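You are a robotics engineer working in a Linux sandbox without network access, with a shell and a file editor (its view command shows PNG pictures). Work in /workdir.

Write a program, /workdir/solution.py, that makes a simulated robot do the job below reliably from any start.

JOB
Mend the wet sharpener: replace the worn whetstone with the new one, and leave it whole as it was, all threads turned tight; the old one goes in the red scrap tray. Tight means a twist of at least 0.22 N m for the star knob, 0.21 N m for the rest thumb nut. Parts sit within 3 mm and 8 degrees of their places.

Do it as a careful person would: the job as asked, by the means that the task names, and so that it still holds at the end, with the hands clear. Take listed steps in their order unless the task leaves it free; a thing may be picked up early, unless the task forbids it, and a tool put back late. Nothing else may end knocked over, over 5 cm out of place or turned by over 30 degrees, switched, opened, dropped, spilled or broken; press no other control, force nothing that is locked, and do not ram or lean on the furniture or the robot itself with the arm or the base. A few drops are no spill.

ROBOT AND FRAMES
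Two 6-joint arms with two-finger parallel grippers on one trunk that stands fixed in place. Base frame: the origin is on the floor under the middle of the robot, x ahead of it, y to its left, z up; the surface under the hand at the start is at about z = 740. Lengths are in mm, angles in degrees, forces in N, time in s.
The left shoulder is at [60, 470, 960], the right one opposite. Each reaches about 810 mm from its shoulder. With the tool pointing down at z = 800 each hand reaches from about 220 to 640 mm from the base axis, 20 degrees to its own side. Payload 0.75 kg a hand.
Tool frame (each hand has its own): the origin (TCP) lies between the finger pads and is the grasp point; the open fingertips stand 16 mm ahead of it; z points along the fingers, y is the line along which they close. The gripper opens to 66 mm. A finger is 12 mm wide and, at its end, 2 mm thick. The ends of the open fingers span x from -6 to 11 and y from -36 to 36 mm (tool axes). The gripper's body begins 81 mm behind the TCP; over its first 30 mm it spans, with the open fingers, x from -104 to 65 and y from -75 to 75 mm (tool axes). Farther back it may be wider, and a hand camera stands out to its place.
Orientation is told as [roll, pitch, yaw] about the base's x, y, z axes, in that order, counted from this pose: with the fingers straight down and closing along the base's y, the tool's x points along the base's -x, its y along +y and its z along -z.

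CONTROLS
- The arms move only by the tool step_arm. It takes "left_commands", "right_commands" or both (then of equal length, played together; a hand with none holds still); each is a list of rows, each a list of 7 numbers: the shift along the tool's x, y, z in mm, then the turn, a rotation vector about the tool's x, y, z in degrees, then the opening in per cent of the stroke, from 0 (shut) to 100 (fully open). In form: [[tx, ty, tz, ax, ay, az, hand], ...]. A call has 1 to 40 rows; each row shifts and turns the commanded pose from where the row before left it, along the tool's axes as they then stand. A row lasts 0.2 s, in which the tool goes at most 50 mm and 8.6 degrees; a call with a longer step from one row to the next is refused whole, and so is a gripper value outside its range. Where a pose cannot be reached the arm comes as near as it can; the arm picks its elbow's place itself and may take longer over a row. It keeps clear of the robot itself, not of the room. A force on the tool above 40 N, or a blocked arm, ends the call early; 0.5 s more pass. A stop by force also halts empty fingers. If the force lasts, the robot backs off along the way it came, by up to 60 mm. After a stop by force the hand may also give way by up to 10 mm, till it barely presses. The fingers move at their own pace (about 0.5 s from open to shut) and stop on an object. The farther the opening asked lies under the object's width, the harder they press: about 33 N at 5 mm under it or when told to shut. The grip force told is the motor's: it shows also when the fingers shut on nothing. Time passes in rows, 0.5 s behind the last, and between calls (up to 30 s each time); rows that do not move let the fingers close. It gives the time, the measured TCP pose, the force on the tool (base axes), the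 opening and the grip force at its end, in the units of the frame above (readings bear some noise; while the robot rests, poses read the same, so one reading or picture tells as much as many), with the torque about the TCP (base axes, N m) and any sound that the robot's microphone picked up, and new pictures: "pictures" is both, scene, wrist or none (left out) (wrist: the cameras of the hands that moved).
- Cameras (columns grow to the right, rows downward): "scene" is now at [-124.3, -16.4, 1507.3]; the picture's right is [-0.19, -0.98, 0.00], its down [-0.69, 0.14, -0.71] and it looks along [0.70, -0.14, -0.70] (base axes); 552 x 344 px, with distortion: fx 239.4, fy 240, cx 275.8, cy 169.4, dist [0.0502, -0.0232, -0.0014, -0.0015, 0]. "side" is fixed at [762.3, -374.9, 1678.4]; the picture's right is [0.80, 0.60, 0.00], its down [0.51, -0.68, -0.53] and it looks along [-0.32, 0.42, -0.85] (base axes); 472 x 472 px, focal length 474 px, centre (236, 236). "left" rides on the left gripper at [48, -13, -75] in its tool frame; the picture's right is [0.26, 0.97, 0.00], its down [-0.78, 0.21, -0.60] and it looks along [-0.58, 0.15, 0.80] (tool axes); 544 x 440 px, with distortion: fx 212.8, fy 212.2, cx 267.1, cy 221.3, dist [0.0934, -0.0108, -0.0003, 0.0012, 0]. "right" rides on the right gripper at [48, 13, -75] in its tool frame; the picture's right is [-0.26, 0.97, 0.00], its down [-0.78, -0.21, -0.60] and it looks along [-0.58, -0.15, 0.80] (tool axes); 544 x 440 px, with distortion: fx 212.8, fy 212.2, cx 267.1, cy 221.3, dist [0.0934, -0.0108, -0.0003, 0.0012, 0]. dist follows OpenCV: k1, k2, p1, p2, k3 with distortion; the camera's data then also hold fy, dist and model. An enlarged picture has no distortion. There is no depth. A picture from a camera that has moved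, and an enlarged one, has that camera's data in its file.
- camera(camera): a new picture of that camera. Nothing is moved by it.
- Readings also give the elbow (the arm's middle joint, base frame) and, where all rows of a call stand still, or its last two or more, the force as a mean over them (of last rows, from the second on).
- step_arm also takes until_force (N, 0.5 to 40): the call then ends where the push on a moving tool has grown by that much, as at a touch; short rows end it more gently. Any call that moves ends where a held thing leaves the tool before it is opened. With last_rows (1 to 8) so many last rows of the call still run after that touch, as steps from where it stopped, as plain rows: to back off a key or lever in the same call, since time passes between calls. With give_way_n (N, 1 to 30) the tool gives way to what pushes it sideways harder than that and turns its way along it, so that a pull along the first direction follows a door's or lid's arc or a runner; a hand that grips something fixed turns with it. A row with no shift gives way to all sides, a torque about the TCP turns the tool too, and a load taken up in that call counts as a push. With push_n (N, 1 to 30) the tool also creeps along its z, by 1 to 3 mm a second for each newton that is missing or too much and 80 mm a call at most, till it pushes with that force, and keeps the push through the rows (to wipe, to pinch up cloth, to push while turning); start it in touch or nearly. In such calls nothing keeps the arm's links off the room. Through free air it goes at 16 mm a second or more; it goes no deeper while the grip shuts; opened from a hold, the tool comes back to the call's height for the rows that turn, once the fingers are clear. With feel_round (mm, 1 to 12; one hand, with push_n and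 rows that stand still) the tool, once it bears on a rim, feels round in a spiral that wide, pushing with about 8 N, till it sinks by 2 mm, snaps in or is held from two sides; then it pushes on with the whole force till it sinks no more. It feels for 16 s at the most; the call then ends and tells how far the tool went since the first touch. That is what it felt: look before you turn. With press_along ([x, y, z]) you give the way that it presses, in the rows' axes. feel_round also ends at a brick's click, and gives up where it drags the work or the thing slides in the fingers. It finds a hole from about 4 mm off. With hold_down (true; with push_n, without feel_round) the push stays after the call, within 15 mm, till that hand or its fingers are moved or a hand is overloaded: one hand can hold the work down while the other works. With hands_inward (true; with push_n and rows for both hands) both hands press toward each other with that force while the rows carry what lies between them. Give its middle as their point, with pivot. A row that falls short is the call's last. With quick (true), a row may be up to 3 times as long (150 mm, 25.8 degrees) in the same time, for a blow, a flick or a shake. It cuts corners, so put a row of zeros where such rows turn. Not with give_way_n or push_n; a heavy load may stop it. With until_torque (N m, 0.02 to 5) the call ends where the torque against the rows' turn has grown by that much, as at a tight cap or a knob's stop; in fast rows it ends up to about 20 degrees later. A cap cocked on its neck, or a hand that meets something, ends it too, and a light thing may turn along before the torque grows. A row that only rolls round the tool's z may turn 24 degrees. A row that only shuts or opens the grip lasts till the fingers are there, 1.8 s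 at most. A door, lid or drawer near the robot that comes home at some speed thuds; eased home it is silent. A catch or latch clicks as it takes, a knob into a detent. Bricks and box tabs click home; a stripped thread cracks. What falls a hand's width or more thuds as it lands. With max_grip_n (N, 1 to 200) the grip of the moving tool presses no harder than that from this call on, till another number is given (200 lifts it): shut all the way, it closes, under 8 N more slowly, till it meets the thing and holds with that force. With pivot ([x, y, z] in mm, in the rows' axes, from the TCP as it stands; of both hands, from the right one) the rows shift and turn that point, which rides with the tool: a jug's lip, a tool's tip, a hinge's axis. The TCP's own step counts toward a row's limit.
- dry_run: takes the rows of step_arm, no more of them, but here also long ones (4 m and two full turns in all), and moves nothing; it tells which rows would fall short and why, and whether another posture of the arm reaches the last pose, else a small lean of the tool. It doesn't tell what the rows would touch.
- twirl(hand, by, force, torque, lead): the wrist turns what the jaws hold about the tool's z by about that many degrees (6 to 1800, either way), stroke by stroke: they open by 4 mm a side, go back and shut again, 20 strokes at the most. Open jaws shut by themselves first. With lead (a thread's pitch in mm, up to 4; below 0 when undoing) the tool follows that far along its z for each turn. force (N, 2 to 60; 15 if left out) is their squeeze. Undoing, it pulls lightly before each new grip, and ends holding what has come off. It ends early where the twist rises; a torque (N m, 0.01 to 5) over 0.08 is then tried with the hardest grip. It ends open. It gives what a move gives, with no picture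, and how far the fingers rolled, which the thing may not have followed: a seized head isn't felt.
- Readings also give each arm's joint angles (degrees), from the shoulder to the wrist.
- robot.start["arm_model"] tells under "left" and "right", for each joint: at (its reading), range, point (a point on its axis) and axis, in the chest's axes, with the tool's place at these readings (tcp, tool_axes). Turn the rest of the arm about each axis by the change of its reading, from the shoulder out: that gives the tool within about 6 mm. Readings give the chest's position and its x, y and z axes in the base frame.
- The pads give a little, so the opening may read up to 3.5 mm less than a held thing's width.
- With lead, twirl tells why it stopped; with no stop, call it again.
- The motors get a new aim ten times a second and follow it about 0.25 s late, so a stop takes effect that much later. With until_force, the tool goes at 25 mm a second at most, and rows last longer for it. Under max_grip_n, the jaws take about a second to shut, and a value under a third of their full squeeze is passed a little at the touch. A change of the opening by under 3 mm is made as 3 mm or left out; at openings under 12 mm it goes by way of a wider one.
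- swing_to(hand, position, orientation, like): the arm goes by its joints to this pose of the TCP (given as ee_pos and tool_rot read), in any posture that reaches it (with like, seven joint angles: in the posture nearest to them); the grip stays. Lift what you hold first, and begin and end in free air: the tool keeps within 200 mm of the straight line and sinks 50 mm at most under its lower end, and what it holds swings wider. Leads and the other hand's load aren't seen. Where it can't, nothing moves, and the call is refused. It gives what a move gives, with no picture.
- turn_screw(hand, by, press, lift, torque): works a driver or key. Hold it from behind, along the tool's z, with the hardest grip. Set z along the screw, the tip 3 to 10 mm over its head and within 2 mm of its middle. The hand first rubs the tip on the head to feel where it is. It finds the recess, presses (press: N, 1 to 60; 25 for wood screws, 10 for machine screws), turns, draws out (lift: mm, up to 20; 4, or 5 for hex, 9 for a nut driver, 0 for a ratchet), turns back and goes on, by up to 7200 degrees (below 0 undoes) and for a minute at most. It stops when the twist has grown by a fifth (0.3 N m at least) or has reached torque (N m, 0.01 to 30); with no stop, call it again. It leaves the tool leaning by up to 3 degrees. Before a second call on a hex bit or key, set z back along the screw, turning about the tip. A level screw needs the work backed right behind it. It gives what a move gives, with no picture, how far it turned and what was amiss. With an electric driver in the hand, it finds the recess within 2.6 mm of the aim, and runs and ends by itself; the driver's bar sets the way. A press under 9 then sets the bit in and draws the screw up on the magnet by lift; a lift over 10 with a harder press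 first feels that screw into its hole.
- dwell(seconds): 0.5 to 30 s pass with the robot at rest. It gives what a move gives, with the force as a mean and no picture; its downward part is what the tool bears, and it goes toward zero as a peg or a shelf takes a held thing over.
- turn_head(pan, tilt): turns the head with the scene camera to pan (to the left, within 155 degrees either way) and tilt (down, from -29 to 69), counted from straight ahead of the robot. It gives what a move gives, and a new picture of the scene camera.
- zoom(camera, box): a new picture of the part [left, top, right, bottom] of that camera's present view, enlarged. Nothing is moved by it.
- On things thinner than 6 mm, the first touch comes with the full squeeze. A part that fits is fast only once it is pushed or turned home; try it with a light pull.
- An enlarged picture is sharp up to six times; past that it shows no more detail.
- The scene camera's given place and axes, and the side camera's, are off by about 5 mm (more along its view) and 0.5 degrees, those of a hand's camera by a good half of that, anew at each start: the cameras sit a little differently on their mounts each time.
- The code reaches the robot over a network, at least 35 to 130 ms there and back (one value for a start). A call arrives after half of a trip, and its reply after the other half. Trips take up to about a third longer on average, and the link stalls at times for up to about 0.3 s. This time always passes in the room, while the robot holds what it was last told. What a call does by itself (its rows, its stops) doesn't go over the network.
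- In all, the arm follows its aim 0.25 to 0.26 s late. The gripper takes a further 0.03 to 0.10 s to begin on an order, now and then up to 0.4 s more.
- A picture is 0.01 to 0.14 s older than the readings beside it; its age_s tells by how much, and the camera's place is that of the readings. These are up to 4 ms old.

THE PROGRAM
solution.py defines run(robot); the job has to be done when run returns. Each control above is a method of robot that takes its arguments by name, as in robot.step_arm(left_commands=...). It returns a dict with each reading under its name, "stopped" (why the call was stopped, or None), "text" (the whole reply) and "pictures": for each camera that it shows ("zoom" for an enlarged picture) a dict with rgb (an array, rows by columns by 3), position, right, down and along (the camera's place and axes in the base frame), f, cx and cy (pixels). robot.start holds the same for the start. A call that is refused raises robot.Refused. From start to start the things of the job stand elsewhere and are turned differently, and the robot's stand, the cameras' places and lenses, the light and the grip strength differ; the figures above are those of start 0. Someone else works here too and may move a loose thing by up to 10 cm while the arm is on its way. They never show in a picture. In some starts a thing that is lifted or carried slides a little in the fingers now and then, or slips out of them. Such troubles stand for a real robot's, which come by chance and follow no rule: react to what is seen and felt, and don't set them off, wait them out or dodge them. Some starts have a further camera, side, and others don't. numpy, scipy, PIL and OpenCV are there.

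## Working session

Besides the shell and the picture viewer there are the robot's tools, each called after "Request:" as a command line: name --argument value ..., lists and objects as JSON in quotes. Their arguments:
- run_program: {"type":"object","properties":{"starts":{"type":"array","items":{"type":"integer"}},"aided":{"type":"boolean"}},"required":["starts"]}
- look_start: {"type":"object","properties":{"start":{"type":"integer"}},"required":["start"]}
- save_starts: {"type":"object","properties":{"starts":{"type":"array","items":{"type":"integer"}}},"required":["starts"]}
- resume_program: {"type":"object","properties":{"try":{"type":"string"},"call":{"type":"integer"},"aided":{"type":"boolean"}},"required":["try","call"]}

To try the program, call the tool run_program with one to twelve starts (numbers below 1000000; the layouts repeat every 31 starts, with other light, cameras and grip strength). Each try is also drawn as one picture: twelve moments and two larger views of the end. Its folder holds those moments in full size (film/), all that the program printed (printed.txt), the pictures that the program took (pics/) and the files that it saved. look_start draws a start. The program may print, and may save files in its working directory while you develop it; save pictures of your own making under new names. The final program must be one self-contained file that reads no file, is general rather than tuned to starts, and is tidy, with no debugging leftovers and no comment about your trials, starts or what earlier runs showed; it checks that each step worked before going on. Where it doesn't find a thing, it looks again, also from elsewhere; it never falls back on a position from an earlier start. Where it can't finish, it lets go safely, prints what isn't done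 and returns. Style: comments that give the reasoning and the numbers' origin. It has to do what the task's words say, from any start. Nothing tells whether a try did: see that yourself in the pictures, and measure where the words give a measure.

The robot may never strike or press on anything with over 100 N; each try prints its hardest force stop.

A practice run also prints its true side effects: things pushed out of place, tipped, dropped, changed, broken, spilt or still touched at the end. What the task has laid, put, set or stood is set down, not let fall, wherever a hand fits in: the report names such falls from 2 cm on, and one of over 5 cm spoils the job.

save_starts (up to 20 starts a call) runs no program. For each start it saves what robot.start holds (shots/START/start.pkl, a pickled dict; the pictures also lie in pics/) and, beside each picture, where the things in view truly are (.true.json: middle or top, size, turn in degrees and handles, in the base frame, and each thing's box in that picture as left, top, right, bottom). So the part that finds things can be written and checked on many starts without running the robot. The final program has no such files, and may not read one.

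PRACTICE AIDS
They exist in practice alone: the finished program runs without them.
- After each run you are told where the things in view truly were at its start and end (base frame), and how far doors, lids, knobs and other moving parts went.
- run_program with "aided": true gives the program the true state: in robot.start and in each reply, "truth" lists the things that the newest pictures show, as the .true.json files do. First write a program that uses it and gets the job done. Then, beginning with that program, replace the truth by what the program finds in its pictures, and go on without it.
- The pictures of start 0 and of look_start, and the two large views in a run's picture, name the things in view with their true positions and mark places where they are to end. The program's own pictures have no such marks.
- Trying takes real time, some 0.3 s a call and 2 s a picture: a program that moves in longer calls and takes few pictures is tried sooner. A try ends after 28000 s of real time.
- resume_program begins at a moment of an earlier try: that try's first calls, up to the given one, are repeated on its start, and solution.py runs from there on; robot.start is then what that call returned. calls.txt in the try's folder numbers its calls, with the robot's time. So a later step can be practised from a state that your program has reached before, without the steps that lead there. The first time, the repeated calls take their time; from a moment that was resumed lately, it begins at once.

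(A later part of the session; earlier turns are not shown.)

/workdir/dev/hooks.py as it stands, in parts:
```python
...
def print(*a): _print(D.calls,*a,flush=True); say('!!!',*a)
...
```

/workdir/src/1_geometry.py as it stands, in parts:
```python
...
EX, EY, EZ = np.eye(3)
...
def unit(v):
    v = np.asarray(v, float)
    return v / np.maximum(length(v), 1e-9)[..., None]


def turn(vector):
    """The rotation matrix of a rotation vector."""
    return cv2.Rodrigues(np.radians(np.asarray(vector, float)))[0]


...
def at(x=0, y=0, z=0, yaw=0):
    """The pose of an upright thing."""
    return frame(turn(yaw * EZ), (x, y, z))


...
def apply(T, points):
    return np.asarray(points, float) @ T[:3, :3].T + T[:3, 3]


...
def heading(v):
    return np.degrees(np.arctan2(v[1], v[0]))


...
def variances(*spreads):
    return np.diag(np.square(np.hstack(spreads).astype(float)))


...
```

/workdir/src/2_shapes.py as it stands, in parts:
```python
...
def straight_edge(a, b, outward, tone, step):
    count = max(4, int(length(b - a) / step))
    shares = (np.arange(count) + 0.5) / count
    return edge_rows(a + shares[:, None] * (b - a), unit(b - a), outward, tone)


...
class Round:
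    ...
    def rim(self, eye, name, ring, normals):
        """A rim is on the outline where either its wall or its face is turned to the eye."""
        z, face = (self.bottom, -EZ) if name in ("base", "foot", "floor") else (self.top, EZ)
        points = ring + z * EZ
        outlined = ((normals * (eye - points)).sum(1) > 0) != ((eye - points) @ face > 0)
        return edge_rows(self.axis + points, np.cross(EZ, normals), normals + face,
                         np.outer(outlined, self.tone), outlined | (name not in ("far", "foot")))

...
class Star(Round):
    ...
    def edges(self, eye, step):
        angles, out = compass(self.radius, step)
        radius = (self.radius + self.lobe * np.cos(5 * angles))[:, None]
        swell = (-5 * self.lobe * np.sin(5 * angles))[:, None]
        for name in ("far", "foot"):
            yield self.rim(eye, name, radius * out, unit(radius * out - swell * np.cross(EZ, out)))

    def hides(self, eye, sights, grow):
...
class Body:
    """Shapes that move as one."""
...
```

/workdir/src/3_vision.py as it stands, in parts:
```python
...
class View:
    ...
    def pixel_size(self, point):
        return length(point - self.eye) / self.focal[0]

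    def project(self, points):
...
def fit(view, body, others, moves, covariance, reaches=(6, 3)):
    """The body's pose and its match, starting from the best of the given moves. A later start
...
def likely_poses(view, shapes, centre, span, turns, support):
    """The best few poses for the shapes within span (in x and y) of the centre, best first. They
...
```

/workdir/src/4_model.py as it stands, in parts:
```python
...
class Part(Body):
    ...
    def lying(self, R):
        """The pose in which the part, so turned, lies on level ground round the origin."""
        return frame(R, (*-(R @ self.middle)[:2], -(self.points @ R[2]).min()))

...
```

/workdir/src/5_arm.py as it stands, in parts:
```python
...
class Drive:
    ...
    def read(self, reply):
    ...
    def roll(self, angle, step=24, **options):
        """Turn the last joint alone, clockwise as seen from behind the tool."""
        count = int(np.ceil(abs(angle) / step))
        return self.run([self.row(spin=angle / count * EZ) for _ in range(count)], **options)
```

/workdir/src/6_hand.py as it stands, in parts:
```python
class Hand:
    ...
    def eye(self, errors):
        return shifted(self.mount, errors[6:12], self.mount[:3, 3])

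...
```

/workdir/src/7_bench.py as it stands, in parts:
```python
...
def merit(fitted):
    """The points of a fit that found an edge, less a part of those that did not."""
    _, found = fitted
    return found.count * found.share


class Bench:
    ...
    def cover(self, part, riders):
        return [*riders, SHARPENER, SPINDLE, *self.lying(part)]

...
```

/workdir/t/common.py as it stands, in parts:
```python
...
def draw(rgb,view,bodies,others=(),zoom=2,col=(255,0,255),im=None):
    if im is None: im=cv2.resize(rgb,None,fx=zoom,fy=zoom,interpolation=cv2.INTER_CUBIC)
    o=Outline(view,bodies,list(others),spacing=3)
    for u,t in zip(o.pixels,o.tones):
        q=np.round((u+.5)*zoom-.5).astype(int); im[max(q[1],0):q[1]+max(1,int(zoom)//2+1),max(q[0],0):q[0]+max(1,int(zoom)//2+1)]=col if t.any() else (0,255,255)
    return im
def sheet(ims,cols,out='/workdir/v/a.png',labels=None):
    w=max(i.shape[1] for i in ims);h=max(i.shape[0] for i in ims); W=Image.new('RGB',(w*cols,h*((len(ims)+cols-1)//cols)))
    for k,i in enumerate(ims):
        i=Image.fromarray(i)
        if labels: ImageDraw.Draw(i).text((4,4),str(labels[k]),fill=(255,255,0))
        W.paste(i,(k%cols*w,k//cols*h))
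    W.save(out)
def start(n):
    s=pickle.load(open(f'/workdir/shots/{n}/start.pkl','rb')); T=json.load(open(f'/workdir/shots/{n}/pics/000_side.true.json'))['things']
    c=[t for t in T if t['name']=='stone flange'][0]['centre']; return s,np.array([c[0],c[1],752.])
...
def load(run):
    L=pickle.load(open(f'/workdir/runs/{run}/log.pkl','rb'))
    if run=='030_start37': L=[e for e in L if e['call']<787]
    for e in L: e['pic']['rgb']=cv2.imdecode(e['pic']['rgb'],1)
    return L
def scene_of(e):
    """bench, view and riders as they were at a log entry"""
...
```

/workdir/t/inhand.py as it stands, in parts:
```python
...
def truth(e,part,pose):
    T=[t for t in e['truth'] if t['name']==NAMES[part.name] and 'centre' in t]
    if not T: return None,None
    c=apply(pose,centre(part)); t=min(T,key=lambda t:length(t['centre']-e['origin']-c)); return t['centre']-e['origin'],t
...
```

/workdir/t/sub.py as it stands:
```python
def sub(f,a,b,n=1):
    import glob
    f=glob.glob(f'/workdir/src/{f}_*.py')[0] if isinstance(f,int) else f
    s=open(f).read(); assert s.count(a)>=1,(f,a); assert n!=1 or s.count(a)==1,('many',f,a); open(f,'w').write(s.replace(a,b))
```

View /workdir/v/a.png

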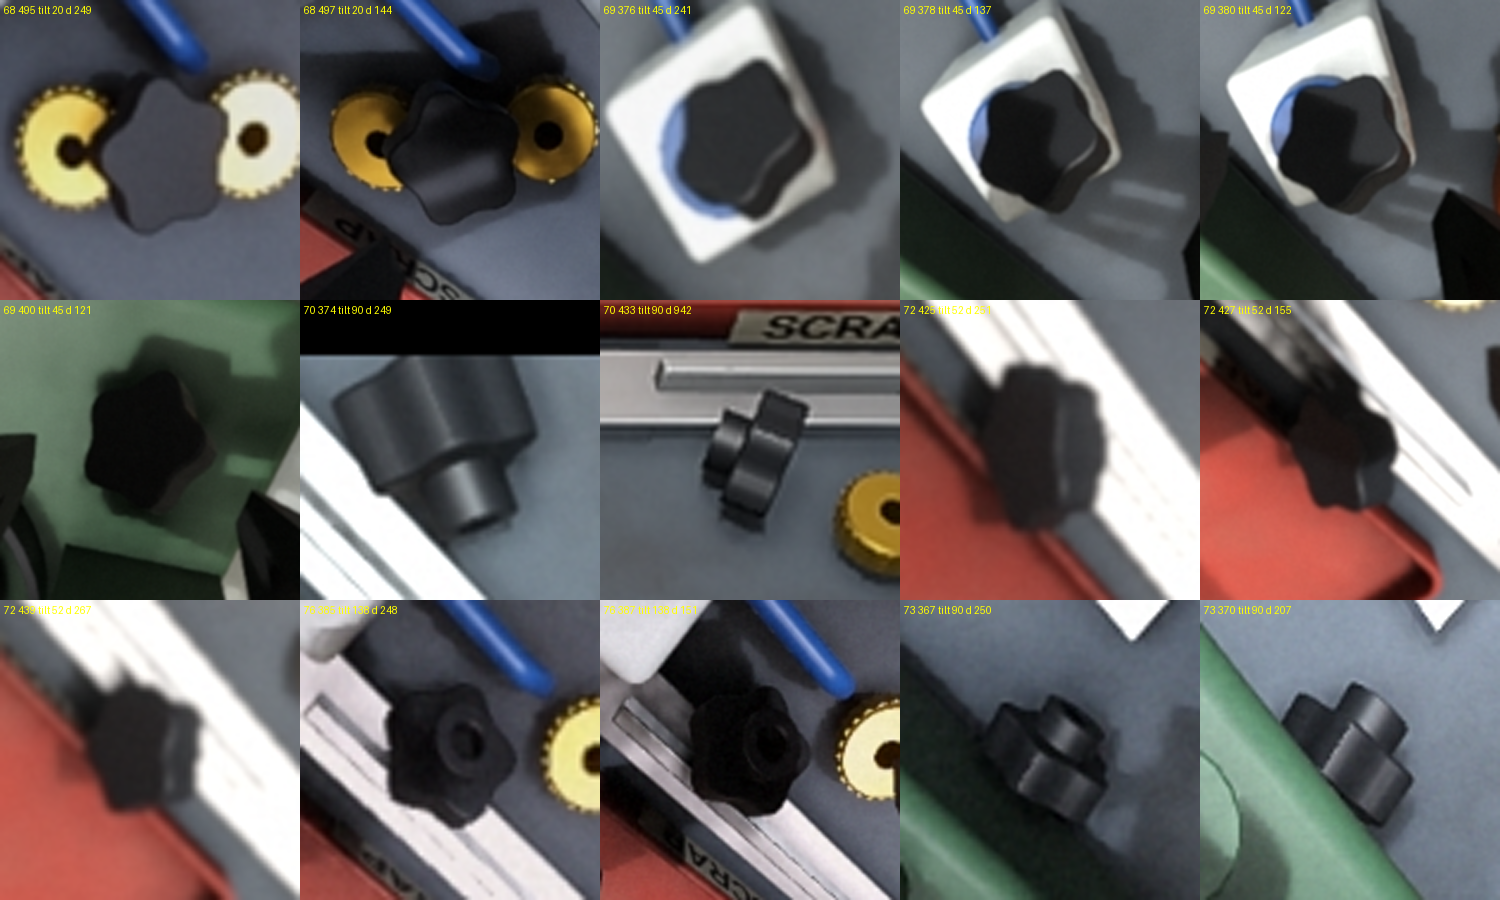

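```bash
cd /workdir; sed -n '/===== 5/,/===== 6/p' runs/032_start65/dbg.txt | cut -c1-250; echo; awk '$1>=229 && $1<=257' runs/032_start74/dbg.txt | cut -c1-250
```

```text
  21 ===== 5 take off the drip feeder t 87.3 wall 192 cpu 36
  22   travel [-153. -638.  291.] tilt 3 yaw -1 miss [ 0.75 -0.61 -0.07 -0.14 -0.11 -0.21] bias [-0.02  0.06  0.1   0.02  0.06 -0.09] play [ 0.03 -0.02 -0.05 -0.02 -0.07  0.06]
  23   travel [109.   0. 242.] tilt 16 yaw 180 miss [-0.    1.04 -1.21  0.07  0.16 -0.22] bias [ 0.1  -0.04  0.27 -0.11  0.07 -0.04] play [ 0.02 -0.03 -0.01 -0.12  0.01  0.05]
  24   look l 0.82 762 innov [-0.85  1.06 -0.32  0.08 -0.25  0.07] at [115.  -2. 235.]
  24   seen drip feeder 0.94 96 [113.75   0.01 102.91] err [-0.1  0.   0.2] yaw -0.1/0.0 tilt 0.3/0
  25   settle 1 tol 1.5 [-1.09  1.88 -9.74] -> [0.55 1.04 0.59 0.05 0.15 0.17]
  32   slide True 68:(-0.4,0.2,-0.5) 57:(0.7,-1.3,4.0) 46:(-0.1,0.4,0.9) 36:(-0.8,0.6,-0.5) 25:(-1.1,0.4,-1.7) 15:(-0.5,1.0,-1.1) 4:(-0.3,0.7,0.1) rot [ 0.05 -0.15 -0.08] F [0.6, -1.0, 0.9]
  33   look l 0.83 970 innov [-0.02  0.03 -0.17 -0.09  0.03 -0.03] at [114.  -2. 151.]
  33   seen drip feeder 0.9 152 [113.93   0.11 102.85] err [-0.1  0.1 -0. ] yaw -0.2/0.0 tilt 0.1/0
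  37   settle 4 tol 0.9 [-0.44  1.61 -3.96] -> [ 0.39  0.14  0.28  0.02 -0.01 -0.03]
  39   took drip feeder 49.0 33.1 [-10.27   0.    53.25]
  43   slide True 5:(-0.3,0.7,-2.3) 9:(-1.2,1.2,-4.3) 14:(-0.7,0.7,-3.3) 19:(-0.7,1.1,-4.1) rot [0.27 0.31 0.13] F [-5.0, 3.0, -1.9]
  43 DROPS {'left thumb nut', 'stone flange', 'right thumb nut'}
  45   travel [-92. 355.  99.] tilt 16 yaw -90 miss [-1.   -0.81 -1.08 -0.2   0.17  0.28] bias [ 0.17 -0.09 -0.05 -0.08  0.05 -0.25] play [ 0.04 -0.02 -0.01 -0.05 -0.01  0.07]
  46   look l 1.0 72 innov [-1.38  0.3   0.49 -0.01  0.14  0.16] at [-91. 362.  46.]
  46   held drip feeder 0.91 156 [-0.49 -0.1   0.23  0.03 -0.15 -0.04]  err [-0.2  0.1  0.1] yaw 89.8/90.0 tilt 0.2/0
  46   seen new stone 1.0 19 [ 85.47 274.63  12.04] err [ 0.5 -0.3  0. ] yaw -0.0/0.0 tilt 0.3/0
  47   settle 1 tol 1.5 [ -0.9   -1.19 -41.05] -> [-0.49  0.51 -2.13 -0.    0.25 -0.05]
  50   slide False 1:(-1.2,-0.2,-5.3) rot [-0.27  0.31  0.05] F [-4.3, -1.7, 21.6]
  51   slide True -1:(0.0,0.1,-0.7) rot [-0.07 -0.01 -0.01] F [-3.3, -1.1, 9.1]
  54   slide False 1:(-2.2,-1.0,-5.6) rot [-0.41  0.43  0.15] F [-3.0, -1.2, 24.4]
  55   slide True -1:(-0.0,0.1,-1.1) rot [-0.06 -0.03 -0.11] F [-3.0, -0.8, 9.5]
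  55 !!! Trying to take off the drip feeder: it does not go down into its place.
  56   travel [-92. 355.  99.] tilt 16 yaw -90 miss [-1.62 -2.33  0.71 -0.48 -0.15 -0.13] bias [ 0.21 -0.01 -0.15 -0.31  0.16 -0.15] play [ 0.01  0.04 -0.08  0.   -0.03  0.1 ]
  57   look l 0.88 64 innov [-0.52  0.23  0.4  -0.01  0.01  0.07] at [-90. 361.  45.]
  57   held drip feeder 0.96 155 [-2.41 -0.11  6.74  0.14 -0.58  0.17] SLID err [-0.4 -0.8 -0.3] yaw 90.0/90.0 tilt 0.5/1
  57   seen new stone 1.0 16 [ 85.91 274.21  12.03] err [ 0.9 -0.7  0. ] yaw -0.0/0.0 tilt 0.3/0
  58   settle 1 tol 1.5 [ -1.41  -0.97 -32.39] -> [-0.28  0.68 -0.11  0.33 -0.19 -0.12]
  60   slide True 1:(-0.5,-0.0,-0.3) -2:(-0.4,-0.1,-1.3) rot [-0.06  0.03 -0.14] F [-0.8, 0.0, 4.8]
  68   slide True 14:(1.7,-0.6,0.7) 28:(2.2,-0.3,0.5) 42:(1.9,-0.4,1.1) 56:(2.0,-0.2,1.3) 70:(0.9,-0.5,0.5) 84:(1.0,-0.7,0.7) rot [-0.05 -0.05 -0.05] F [0.1, 0.3, -1.8]
  69   look l 0.94 99 innov [-0.72  0.8   1.01 -0.24  0.01  0.04] at [-91. 361. 134.]
  69   seen drip feeder 1.0 97 [-91.56 360.48  -0.37] err [ 0.5 -1.   0.1] yaw 90.1/90.0 tilt 0.9/0
  69 ===== 6 take off the left thumb nut t 171.4 wall 315 cpu 39

 229   look r 0.86 70 innov [ 0.89 -0.15  0.19  0.1   0.14  0.39] at [  28. -316.   56.]
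 229   cands right thumb nut cpu 1 [(49, 0.79, [29.0, -313.0, 19.0], 179), (42, 0.86, [29.0, -315.0, 2.0], 7), (25, 0.63, [29.0, -305.0, 16.0], 85)] TRUE [([4.0, 195.0, 8.0], 0), ([30.0, -314.0, 12.0], 180)]
 229   seen right thumb nut 0.79 62 [  29.17 -313.4    19.12] err [-0.8  0.8 -0.9] yaw 180.0/266.0 tilt 1.2/180
 229   plan right thumb nut cpu 1 lie [ 0. -0. -1.] ('right', array([ 0.  ,  0.64, -0.77]), array([-0.64,  0.  ,  0.77]))
 231   travel [  29. -319.   51.] tilt 40 yaw 90 miss [-0.44 -0.34 -0.59  0.2  -0.11  0.08] bias [-0.03  0.08  0.12 -0.1   0.17  0.3 ] play [ 0.1   0.03  0.01 -0.1  -0.09  0.13]
 232   look r 0.63 162 innov [ 0.15  2.24 -0.63  0.26  0.07 -0.12] at [  30. -313.   42.]
 232   seen right thumb nut 0.67 57 [  28.95 -314.     20.04] err [-1.1 -0.   0. ] yaw -90.0/266.0 tilt 0.3/180
 233   settle 1 tol 1.5 [-0.7  -1.18 -5.06] -> [-0.68 -1.15 -0.92 -0.19  0.3  -0.27]
 235   slide True 13:(-0.1,-0.8,-0.5) 4:(-3.7,-0.0,-0.7) rot [-0.19  0.43 -0.15] F [-0.4, 0.4, 1.8]
 236   look r 0.73 134 innov [-1.27  3.15 -1.09  0.1   0.19 -0.28] at [  33. -314.   19.]
 236   seen right thumb nut 0.75 67 [  29.02 -313.91   20.28] err [-1.1 -0.   0.3] yaw -90.0/266.0 tilt 1.0/180
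 238   settle 2 tol 0.9 [-3.68  0.32 -4.69] -> [ 0.66 -0.41 -0.08 -0.02 -0.17 -0.08]
 240   took right thumb nut 27.6 33.1 [-1.31  0.    6.61]
 242   slide True 4:(-0.5,0.2,-0.2) 7:(-0.3,0.5,0.9) rot [ 0.07 -0.01 -0.03] F [1.9, 0.0, -3.9]
 244 TEXT right hand out of reach, approached as far as the arm can: row 2 (row 2: the arm would meet the robot's body; short by 10.0 mm and 0.0 degrees)
 244   travel [-101. -210.   50.] tilt 50 yaw 150 miss [ -1.26   1.5  -49.72   0.19  -0.32  -0.23] bias [-0.31 -1.5   0.35  1.5   1.5  -1.5 ] play [ 0.12  0.03  0.04 -0.11 -0.06  0.16]
 245   look r 0.91 115 innov [-0.99  0.21  1.04  0.33 -0.08  0.25] at [ -93. -213.  131.]
 245   held right thumb nut 0.67 62 [ 0.04 -0.4   0.11  0.07  0.26 -0.48]  err [-0.6  0.4 -0.4] yaw 77.4/-28.0 tilt 89.5/90
 245   seen scrap tray 0.99 90 [  70.32 -275.83    0.39] err [ 0.3 -0.8  0.4] yaw -0.1/0.0 tilt 0.3/0
 246 TEXT right hand out of reach, approached as far as the arm can: row 20 (row 20: the arm would meet the robot's body; short by 6.0 mm and 0.0 degrees)
 249   settle 4 tol 1.5 [  -4.28    0.9  -112.56] -> [ -3.19 -10.69 -76.2   -0.68  -0.14  -2.54]
 249 !!! Trying to take off the right thumb nut: something holds the hand back.
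 251   travel [  29. -319.   49.] tilt 40 yaw 89 miss [  2.44   6.48 -65.24   2.21  -2.88   0.63] bias [ 0.85 -1.5  -1.5  -1.5   1.5   1.5 ] play [ 0.15  0.03  0.06 -0.1  -0.06  0.16]
 252   look r 0.77 181 innov [ 0.35  0.47  0.38 -0.04  0.24 -0.01] at [  31. -325.  168.]
 252   held right thumb nut 0.7 65 [ 0.13  0.24 -0.12 -0.19  0.05  1.32]  err [-0.8  0.1 -0.5] yaw -92.3/263.0 tilt 8.0/173
 252   seen scrap tray 0.99 98 [  69.66 -274.97    0.29] err [-0.3  0.1  0.3] yaw 0.0/0.0 tilt 0.3/0
 256   settle 4 tol 1.5 [  -2.37   11.23 -143.17] -> [  3.7    8.08 -65.09   2.59  -3.25   0.42]
 256 !!! Trying to take off the right thumb nut: something holds the hand back.
 257   travel [  29. -319.   49.] tilt 40 yaw 91 miss [  2.74   7.51 -65.22   2.39  -2.9    0.39] bias [ 0.87 -1.5  -1.5  -1.5   1.5   1.5 ] play [ 0.09  0.03  0.06 -0.1  -0.06  0.16]
```

```bash
cd /workdir; grep -h TEXT runs/03[012]_*/dbg.txt | cut -c6-220 | sed 's/[0-9.]\+/N/g' | sort | uniq -c | sort -rn | head -20; grep TEXT runs/03[012]_*/dbg.txt | grep "out of reach" | cut -c1-220 | head -20; python - <<'E'
import pickle
s=pickle.load(open('/workdir/shots/0/start.pkl','rb')); print(s.keys()); print(s['text'][:3000]); print({k:v for k,v in s['arm_model'].items() if k not in('left','right')})
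E
```

```text
      9 TEXT left hand out of reach, approached as far as the arm can: row N (row N: joint N at its end (N is at the shoulder); short by N mm and N degrees)
      6 TEXT left hand out of reach, approached as far as the arm can: row N (row N: joint N, N at its end (N is at the shoulder); short by N mm and N degrees)
      6 TEXT heard: thud
      4 TEXT left hand out of reach, approached as far as the arm can: row N (row N: the arm is stretched; short by N mm and N degrees)
      2 TEXT right hand out of reach, approached as far as the arm can: row N (row N: the arm would meet the robot's body; short by N mm and N degrees)
runs/032_start70/dbg.txt: 395 TEXT left hand out of reach, approached as far as the arm can: row 35 (row 35: joint 2 at its end (1 is at the shoulder); short by 14.0 mm and 4.0 degrees)
runs/032_start70/dbg.txt: 397 TEXT left hand out of reach, approached as far as the arm can: row 1 (row 1: joint 2 at its end (1 is at the shoulder); short by 5.0 mm and 6.0 degrees)
runs/032_start70/dbg.txt: 398 TEXT left hand out of reach, approached as far as the arm can: row 15 (row 15: the arm is stretched; short by 3.0 mm and 2.0 degrees)
runs/032_start70/dbg.txt: 399 TEXT left hand out of reach, approached as far as the arm can: row 1 (row 1: the arm is stretched; short by 13.0 mm and 3.0 degrees)
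runs/032_start70/dbg.txt: 401 TEXT left hand out of reach, approached as far as the arm can: row 11 (row 11: joint 2 at its end (1 is at the shoulder); short by 4.0 mm and 6.0 degrees)
runs/032_start70/dbg.txt: 402 TEXT left hand out of reach, approached as far as the arm can: row 3 (row 3: joint 2 at its end (1 is at the shoulder); short by 15.0 mm and 8.0 degrees)
runs/032_start70/dbg.txt: 403 TEXT left hand out of reach, approached as far as the arm can: row 2 (row 2: joint 2 at its end (1 is at the shoulder); short by 12.0 mm and 1.0 degrees)
runs/032_start70/dbg.txt: 405 TEXT left hand out of reach, approached as far as the arm can: row 2 (row 2: joint 2 at its end (1 is at the shoulder); short by 3.0 mm and 3.0 degrees)
runs/032_start70/dbg.txt: 406 TEXT left hand out of reach, approached as far as the arm can: row 3 (row 3: joint 2 at its end (1 is at the shoulder); short by 4.0 mm and 5.0 degrees)
runs/032_start70/dbg.txt: 410 TEXT left hand out of reach, approached as far as the arm can: row 1 (row 1: joint 2, 3 at its end (1 is at the shoulder); short by 10.0 mm and 5.0 degrees)
runs/032_start70/dbg.txt: 411 TEXT left hand out of reach, approached as far as the arm can: row 1 (row 1: joint 2, 3 at its end (1 is at the shoulder); short by 34.0 mm and 2.0 degrees)
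runs/032_start70/dbg.txt: 413 TEXT left hand out of reach, approached as far as the arm can: row 1 (row 1: joint 2, 3 at its end (1 is at the shoulder); short by 6.0 mm and 5.0 degrees)
runs/032_start70/dbg.txt: 415 TEXT left hand out of reach, approached as far as the arm can: row 1 (row 1: joint 2, 3 at its end (1 is at the shoulder); short by 5.0 mm and 5.0 degrees)
runs/032_start70/dbg.txt: 422 TEXT left hand out of reach, approached as far as the arm can: row 1 (row 1: the arm is stretched; short by 45.0 mm and 5.0 degrees)
runs/032_start70/dbg.txt: 423 TEXT left hand out of reach, approached as far as the arm can: row 1 (row 1: the arm is stretched; short by 19.0 mm and 8.0 degrees)
runs/032_start70/dbg.txt: 428 TEXT left hand out of reach, approached as far as the arm can: row 1 (row 1: joint 3, 5 at its end (1 is at the shoulder); short by 9.0 mm and 3.0 degrees)
runs/032_start70/dbg.txt: 429 TEXT left hand out of reach, approached as far as the arm can: row 1 (row 1: joint 3, 5 at its end (1 is at the shoulder); short by 36.0 mm and 6.0 degrees)
runs/032_start70/dbg.txt: 502 TEXT left hand out of reach, approached as far as the arm can: row 11 (row 11: joint 2 at its end (1 is at the shoulder); short by 7.0 mm and 0.0 degrees)
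runs/032_start70/dbg.txt: 504 TEXT left hand out of reach, approached as far as the arm can: row 3 (row 3: joint 2 at its end (1 is at the shoulder); short by 16.0 mm and 0.0 degrees)
runs/032_start74/dbg.txt: 244 TEXT right hand out of reach, approached as far as the arm can: row 2 (row 2: the arm would meet the robot's body; short by 10.0 mm and 0.0 degrees)
dict_keys(['stopped', 'text', 'time_s', 'left_ee_pos', 'left_tool_rot', 'left_wrist_force', 'left_ft_torque', 'left_finger_gap', 'left_grasp_force', 'left_joint angles', 'left_elbow', 'right_ee_pos', 'right_tool_rot', 'right_wrist_force', 'right_ft_torque', 'right_finger_gap', 'right_grasp_force', 'right_joint angles', 'right_elbow', 'chest position', 'chest axes', 'head pan, tilt', 'pictures', 'arm_model'])
time_s: 0.0
left_ee_pos: [316.2, 159.5, 1091.5]
left_tool_rot: [0.9, 0.7, -0.1]
left_wrist_force: [0.3, -0.4, 0.9]
left_ft_torque: [-0.04, 0.0, -0.01]
left_finger_gap: 65.9
left_grasp_force: 0.0
left_joint angles: [50.4, 9.8, 0.0, 71.4, 0.0, 99.9, 50.3]
left_elbow: [129.9, 384.9, 1244.8]
right_ee_pos: [281.0, -65.9, 1041.6]
right_tool_rot: [-1.0, 0.6, 0.5]
right_wrist_force: [0.2, 0.2, -0.3]
right_ft_torque: [-0.02, -0.01, 0.05]
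right_finger_gap: 65.9
right_grasp_force: 0.1
right_joint angles: [61.3, 21.5, 0.0, 63.9, 0.1, 95.7, 60.8]
right_elbow: [139.9, -325.1, 1217.1]
chest position: [0.1, -0.1, 960.1]
chest axes: [[1.0, 0.0004, 0.0], [-0.0004, 1.0, 0.0], [0.0, 0.0, 1.0]]
head pan, tilt: [-11.2, 44.5]
{}
```

```bash
cd /workdir; cat > /tmp/e.py <<'E'
exec(open('/workdir/t/sub.py').read())
sub(2,'''        for name in ("far", "foot"):
            yield self.rim(eye, name, radius * out, unit(radius * out - swell * np.cross(EZ, out)))
''','''        ring, normals = radius * out, unit(radius * out - swell * np.cross(EZ, out))
        for name in ("far", "foot"):
            yield self.rim(eye, name, ring, normals)
        facing = (normals * (eye - ring)).sum(1)
        for k in np.flatnonzero(facing * np.roll(facing, 1) < 0):       # where the wall turns away
            k -= abs(facing[k - 1]) < abs(facing[k])
            yield straight_edge(ring[k] + self.bottom * EZ, ring[k] + self.top * EZ, normals[k],
                                self.tone, step)
''')
E
cp -r src src_032; python /tmp/e.py; cat > /tmp/k.py <<'E'
exec(open('/workdir/t/inhand.py').read().split("if __name__")[0])
ims=[];lab=[]
tone=eval(sys.argv[1])
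for run,calls in [('68',(495,497)),('69',(376,378,380,400)),('70',(374,433)),('72',(425,427,439)),('76',(385,387)),('73',(367,370))]:
    L={e['call']:e for e in load('032_start'+run)}
    for c in calls:
        e=L[c]; b,v,Q,riders=scene_of(e); p=Q['star knob']; tc,t=truth(e,p,p.pose); t0=time.time()
        for s in p.shapes: s.tone=tone
        turns=[at(yaw=y)@p.lying(turn(-a*EY)@at(yaw=s)[:3,:3]) for a in (0,22,45,68,90,135,180) for y in (range(0,360,20) if a%180 else [0]) for s in (0,24,48)]
        G=likely_poses(v,p.shapes,tc,(8,8),turns,lambda T,pl:tc[2]-apply(T,p.middle)[2])
        fits=sorted([fit(v,Body(p.shapes,g),b.cover(p,riders),[np.eye(4)],variances(6,6,3,8,8,8),(9,5,3)) for g in G],key=merit,reverse=True)
        if not fits: continue
        pose,f=fits[0]; p.pose=pose; a=np.degrees(np.arccos(pose[2,2]))
        print(run,c,t['tilt'],'->',round(a),f'share {f.share:.2f} n {f.count}',(apply(pose,p.middle)-tc).round(1),'spin',round(heading(pose[2,:2])%72),'cpu %.1f'%(time.time()-t0),[(round(np.degrees(np.arccos(q[2,2]))),round(merit((q,g)))) for q,g in fits])
        z=300/(90/v.pixel_size(tc)); im=draw(e['pic']['rgb'],v,[p],b.cover(p,riders),zoom=z); u=(v.project(tc)*z).round().astype(int); ims.append(np.ascontiguousarray(np.pad(im,((150,150),(150,150),(0,0)))[max(u[1],0):u[1]+300,max(u[0],0):u[0]+300])); lab.append(f"{run} {c} {t['tilt']} {a:.0f}")
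sheet(ims,5,labels=lab)
E
export OMP_NUM_THREADS=1; python /tmp/k.py ANY; python /tmp/k.py DARK
```

```text
68 495 20 -> 21 share 0.96 n 44 [ 0.5  4.7 -1.4] spin 3 cpu 1.0 [(21, 42), (22, 40), (54, 32), (45, 27), (24, 26), (26, 17)]
68 497 20 -> 20 share 1.00 n 56 [-0.4  0.6  0.9] spin 35 cpu 0.8 [(20, 56), (38, 44), (8, 43), (23, 42), (21, 37), (21, 35)]
69 376 45 -> 20 share 0.89 n 42 [-4.  -1.9 -0.1] spin 1 cpu 0.5 [(20, 38), (29, 37), (45, 35), (22, 33), (20, 29), (4, 27)]
69 378 45 -> 45 share 0.88 n 51 [ 0.1 -0.3 -0.6] spin 20 cpu 0.7 [(45, 45), (24, 41), (28, 40), (16, 39), (47, 39), (27, 33)]
69 380 45 -> 45 share 0.98 n 64 [ 0.1 -0.3 -0.6] spin 19 cpu 1.0 [(45, 63), (41, 60), (29, 49), (19, 41), (18, 34), (20, 24)]
69 400 45 -> 45 share 0.92 n 72 [ 1.1  0.2 -0.1] spin 21 cpu 1.0 [(45, 66), (43, 59), (30, 47), (28, 42), (28, 34), (42, 25)]
70 374 90 -> 76 share 0.76 n 29 [-0.3 -0.7 -0.1] spin 51 cpu 0.5 [(76, 22), (75, 19), (22, 17), (45, 17), (23, 15), (23, 10)]
70 433 90 -> 86 share 0.96 n 44 [-0.7  0.9  0.8] spin 31 cpu 0.5 [(86, 42), (47, 15), (20, 13), (19, 13), (24, 11), (42, 10)]
72 425 52 -> 45 share 0.77 n 34 [-0.6 -0.  -0.3] spin 10 cpu 0.9 [(45, 26), (24, 19), (37, 18), (41, 16), (42, 9), (23, 8)]
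72 427 52 -> 47 share 0.83 n 43 [-0.1  0.8 -2. ] spin 30 cpu 1.3 [(47, 36), (47, 30), (67, 20), (44, 18), (49, 17), (18, 12)]
72 439 52 -> 50 share 0.90 n 36 [ 0.5  0.6 -1.3] spin 1 cpu 0.7 [(50, 32), (20, 26), (47, 25), (66, 23), (22, 18), (19, 18)]
76 385 138 -> 23 share 0.90 n 38 [-1.1  0.6 -0.5] spin 30 cpu 0.5 [(23, 34), (23, 31), (23, 31), (43, 29), (20, 23), (22, 23)]
76 387 138 -> 26 share 0.91 n 48 [ 3.6  0.2 -2.7] spin 43 cpu 0.8 [(26, 43), (45, 41), (44, 39), (44, 35), (46, 31), (67, 27)]
73 367 90 -> 49 share 0.82 n 40 [ 1.8  1.5 -1.3] spin 46 cpu 0.9 [(49, 33), (47, 28), (25, 22), (47, 16), (47, 16), (24, 12)]
73 370 90 -> 88 share 0.80 n 35 [ 0.2  1.1 -0.3] spin 55 cpu 1.1 [(88, 28), (92, 27), (91, 26), (92, 25), (92, 14), (70, 11)]
68 495 20 -> 41 share 0.74 n 31 [-2.3  4.3  1. ] spin 23 cpu 1.0 [(41, 23), (23, 23), (22, 21), (18, 21), (43, 20), (20, 15)]
68 497 20 -> 23 share 0.81 n 50 [ 1.2  0.9 -0.7] spin 30 cpu 1.6 [(23, 40), (41, 35), (20, 30), (19, 29), (3, 28), (46, 26)]
69 376 45 -> 47 share 0.93 n 41 [ 0.1 -0.2 -0.6] spin 16 cpu 1.0 [(47, 38), (21, 38), (29, 37), (28, 37), (47, 32), (20, 25)]
69 378 45 -> 46 share 0.88 n 58 [ 0.  -0.3 -0.4] spin 18 cpu 1.2 [(46, 51), (20, 39), (16, 37), (43, 32), (41, 29), (26, 28)]
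69 380 45 -> 45 share 0.95 n 74 [ 0.1 -0.3 -0.4] spin 15 cpu 1.0 [(45, 70), (35, 51), (30, 45), (34, 41), (15, 39), (24, 30)]
69 400 45 -> 22 share 0.78 n 62 [-4.5  4.   2.1] spin 12 cpu 1.0 [(22, 48), (42, 48), (44, 45), (51, 29), (5, 28), (25, 14)]
70 374 90 -> 21 share 0.74 n 23 [-0.2 -0.9 -1.2] spin 24 cpu 0.5 [(21, 17), (72, 17), (23, 15), (24, 13), (45, 12), (26, 9)]
70 433 90 -> 65 share 0.60 n 26 [-7.4  5.8  0.3] spin 47 cpu 0.5 [(65, 16), (42, 12), (65, 10), (44, 9), (21, 7), (23, 5)]
72 425 52 -> 44 share 0.68 n 30 [-0.4 -0.1  0.2] spin 7 cpu 0.5 [(44, 20), (25, 18), (37, 17), (44, 17), (23, 12), (24, 11)]
72 427 52 -> 47 share 0.73 n 38 [ 0.1  1.3 -2.5] spin 30 cpu 0.7 [(47, 28), (46, 26), (89, 13), (22, 12), (21, 10), (46, 8)]
72 439 52 -> 48 share 0.86 n 36 [ 0.1  0.2 -0.8] spin 18 cpu 0.5 [(48, 31), (45, 29), (21, 20), (20, 20), (20, 14), (46, 12)]
76 385 138 -> 23 share 0.95 n 36 [ 2.5 -0.2 -0.1] spin 38 cpu 0.5 [(23, 34), (23, 31), (23, 29), (18, 24), (20, 23), (22, 23)]
76 387 138 -> 44 share 0.76 n 39 [ 0.2  1.5 -1.5] spin 45 cpu 0.7 [(44, 30), (23, 28), (46, 28), (23, 27), (46, 27), (68, 13)]
73 367 90 -> 25 share 0.70 n 28 [ 1.1 -0.6  0.5] spin 37 cpu 0.5 [(25, 20), (26, 18), (46, 16), (26, 15), (48, 14), (25, 14)]
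73 370 90 -> 90 share 0.70 n 31 [-0.1  1.1 -0.7] spin 68 cpu 0.5 [(90, 22), (95, 17), (90, 15), (93, 10), (69, 8), (70, 8)]
```

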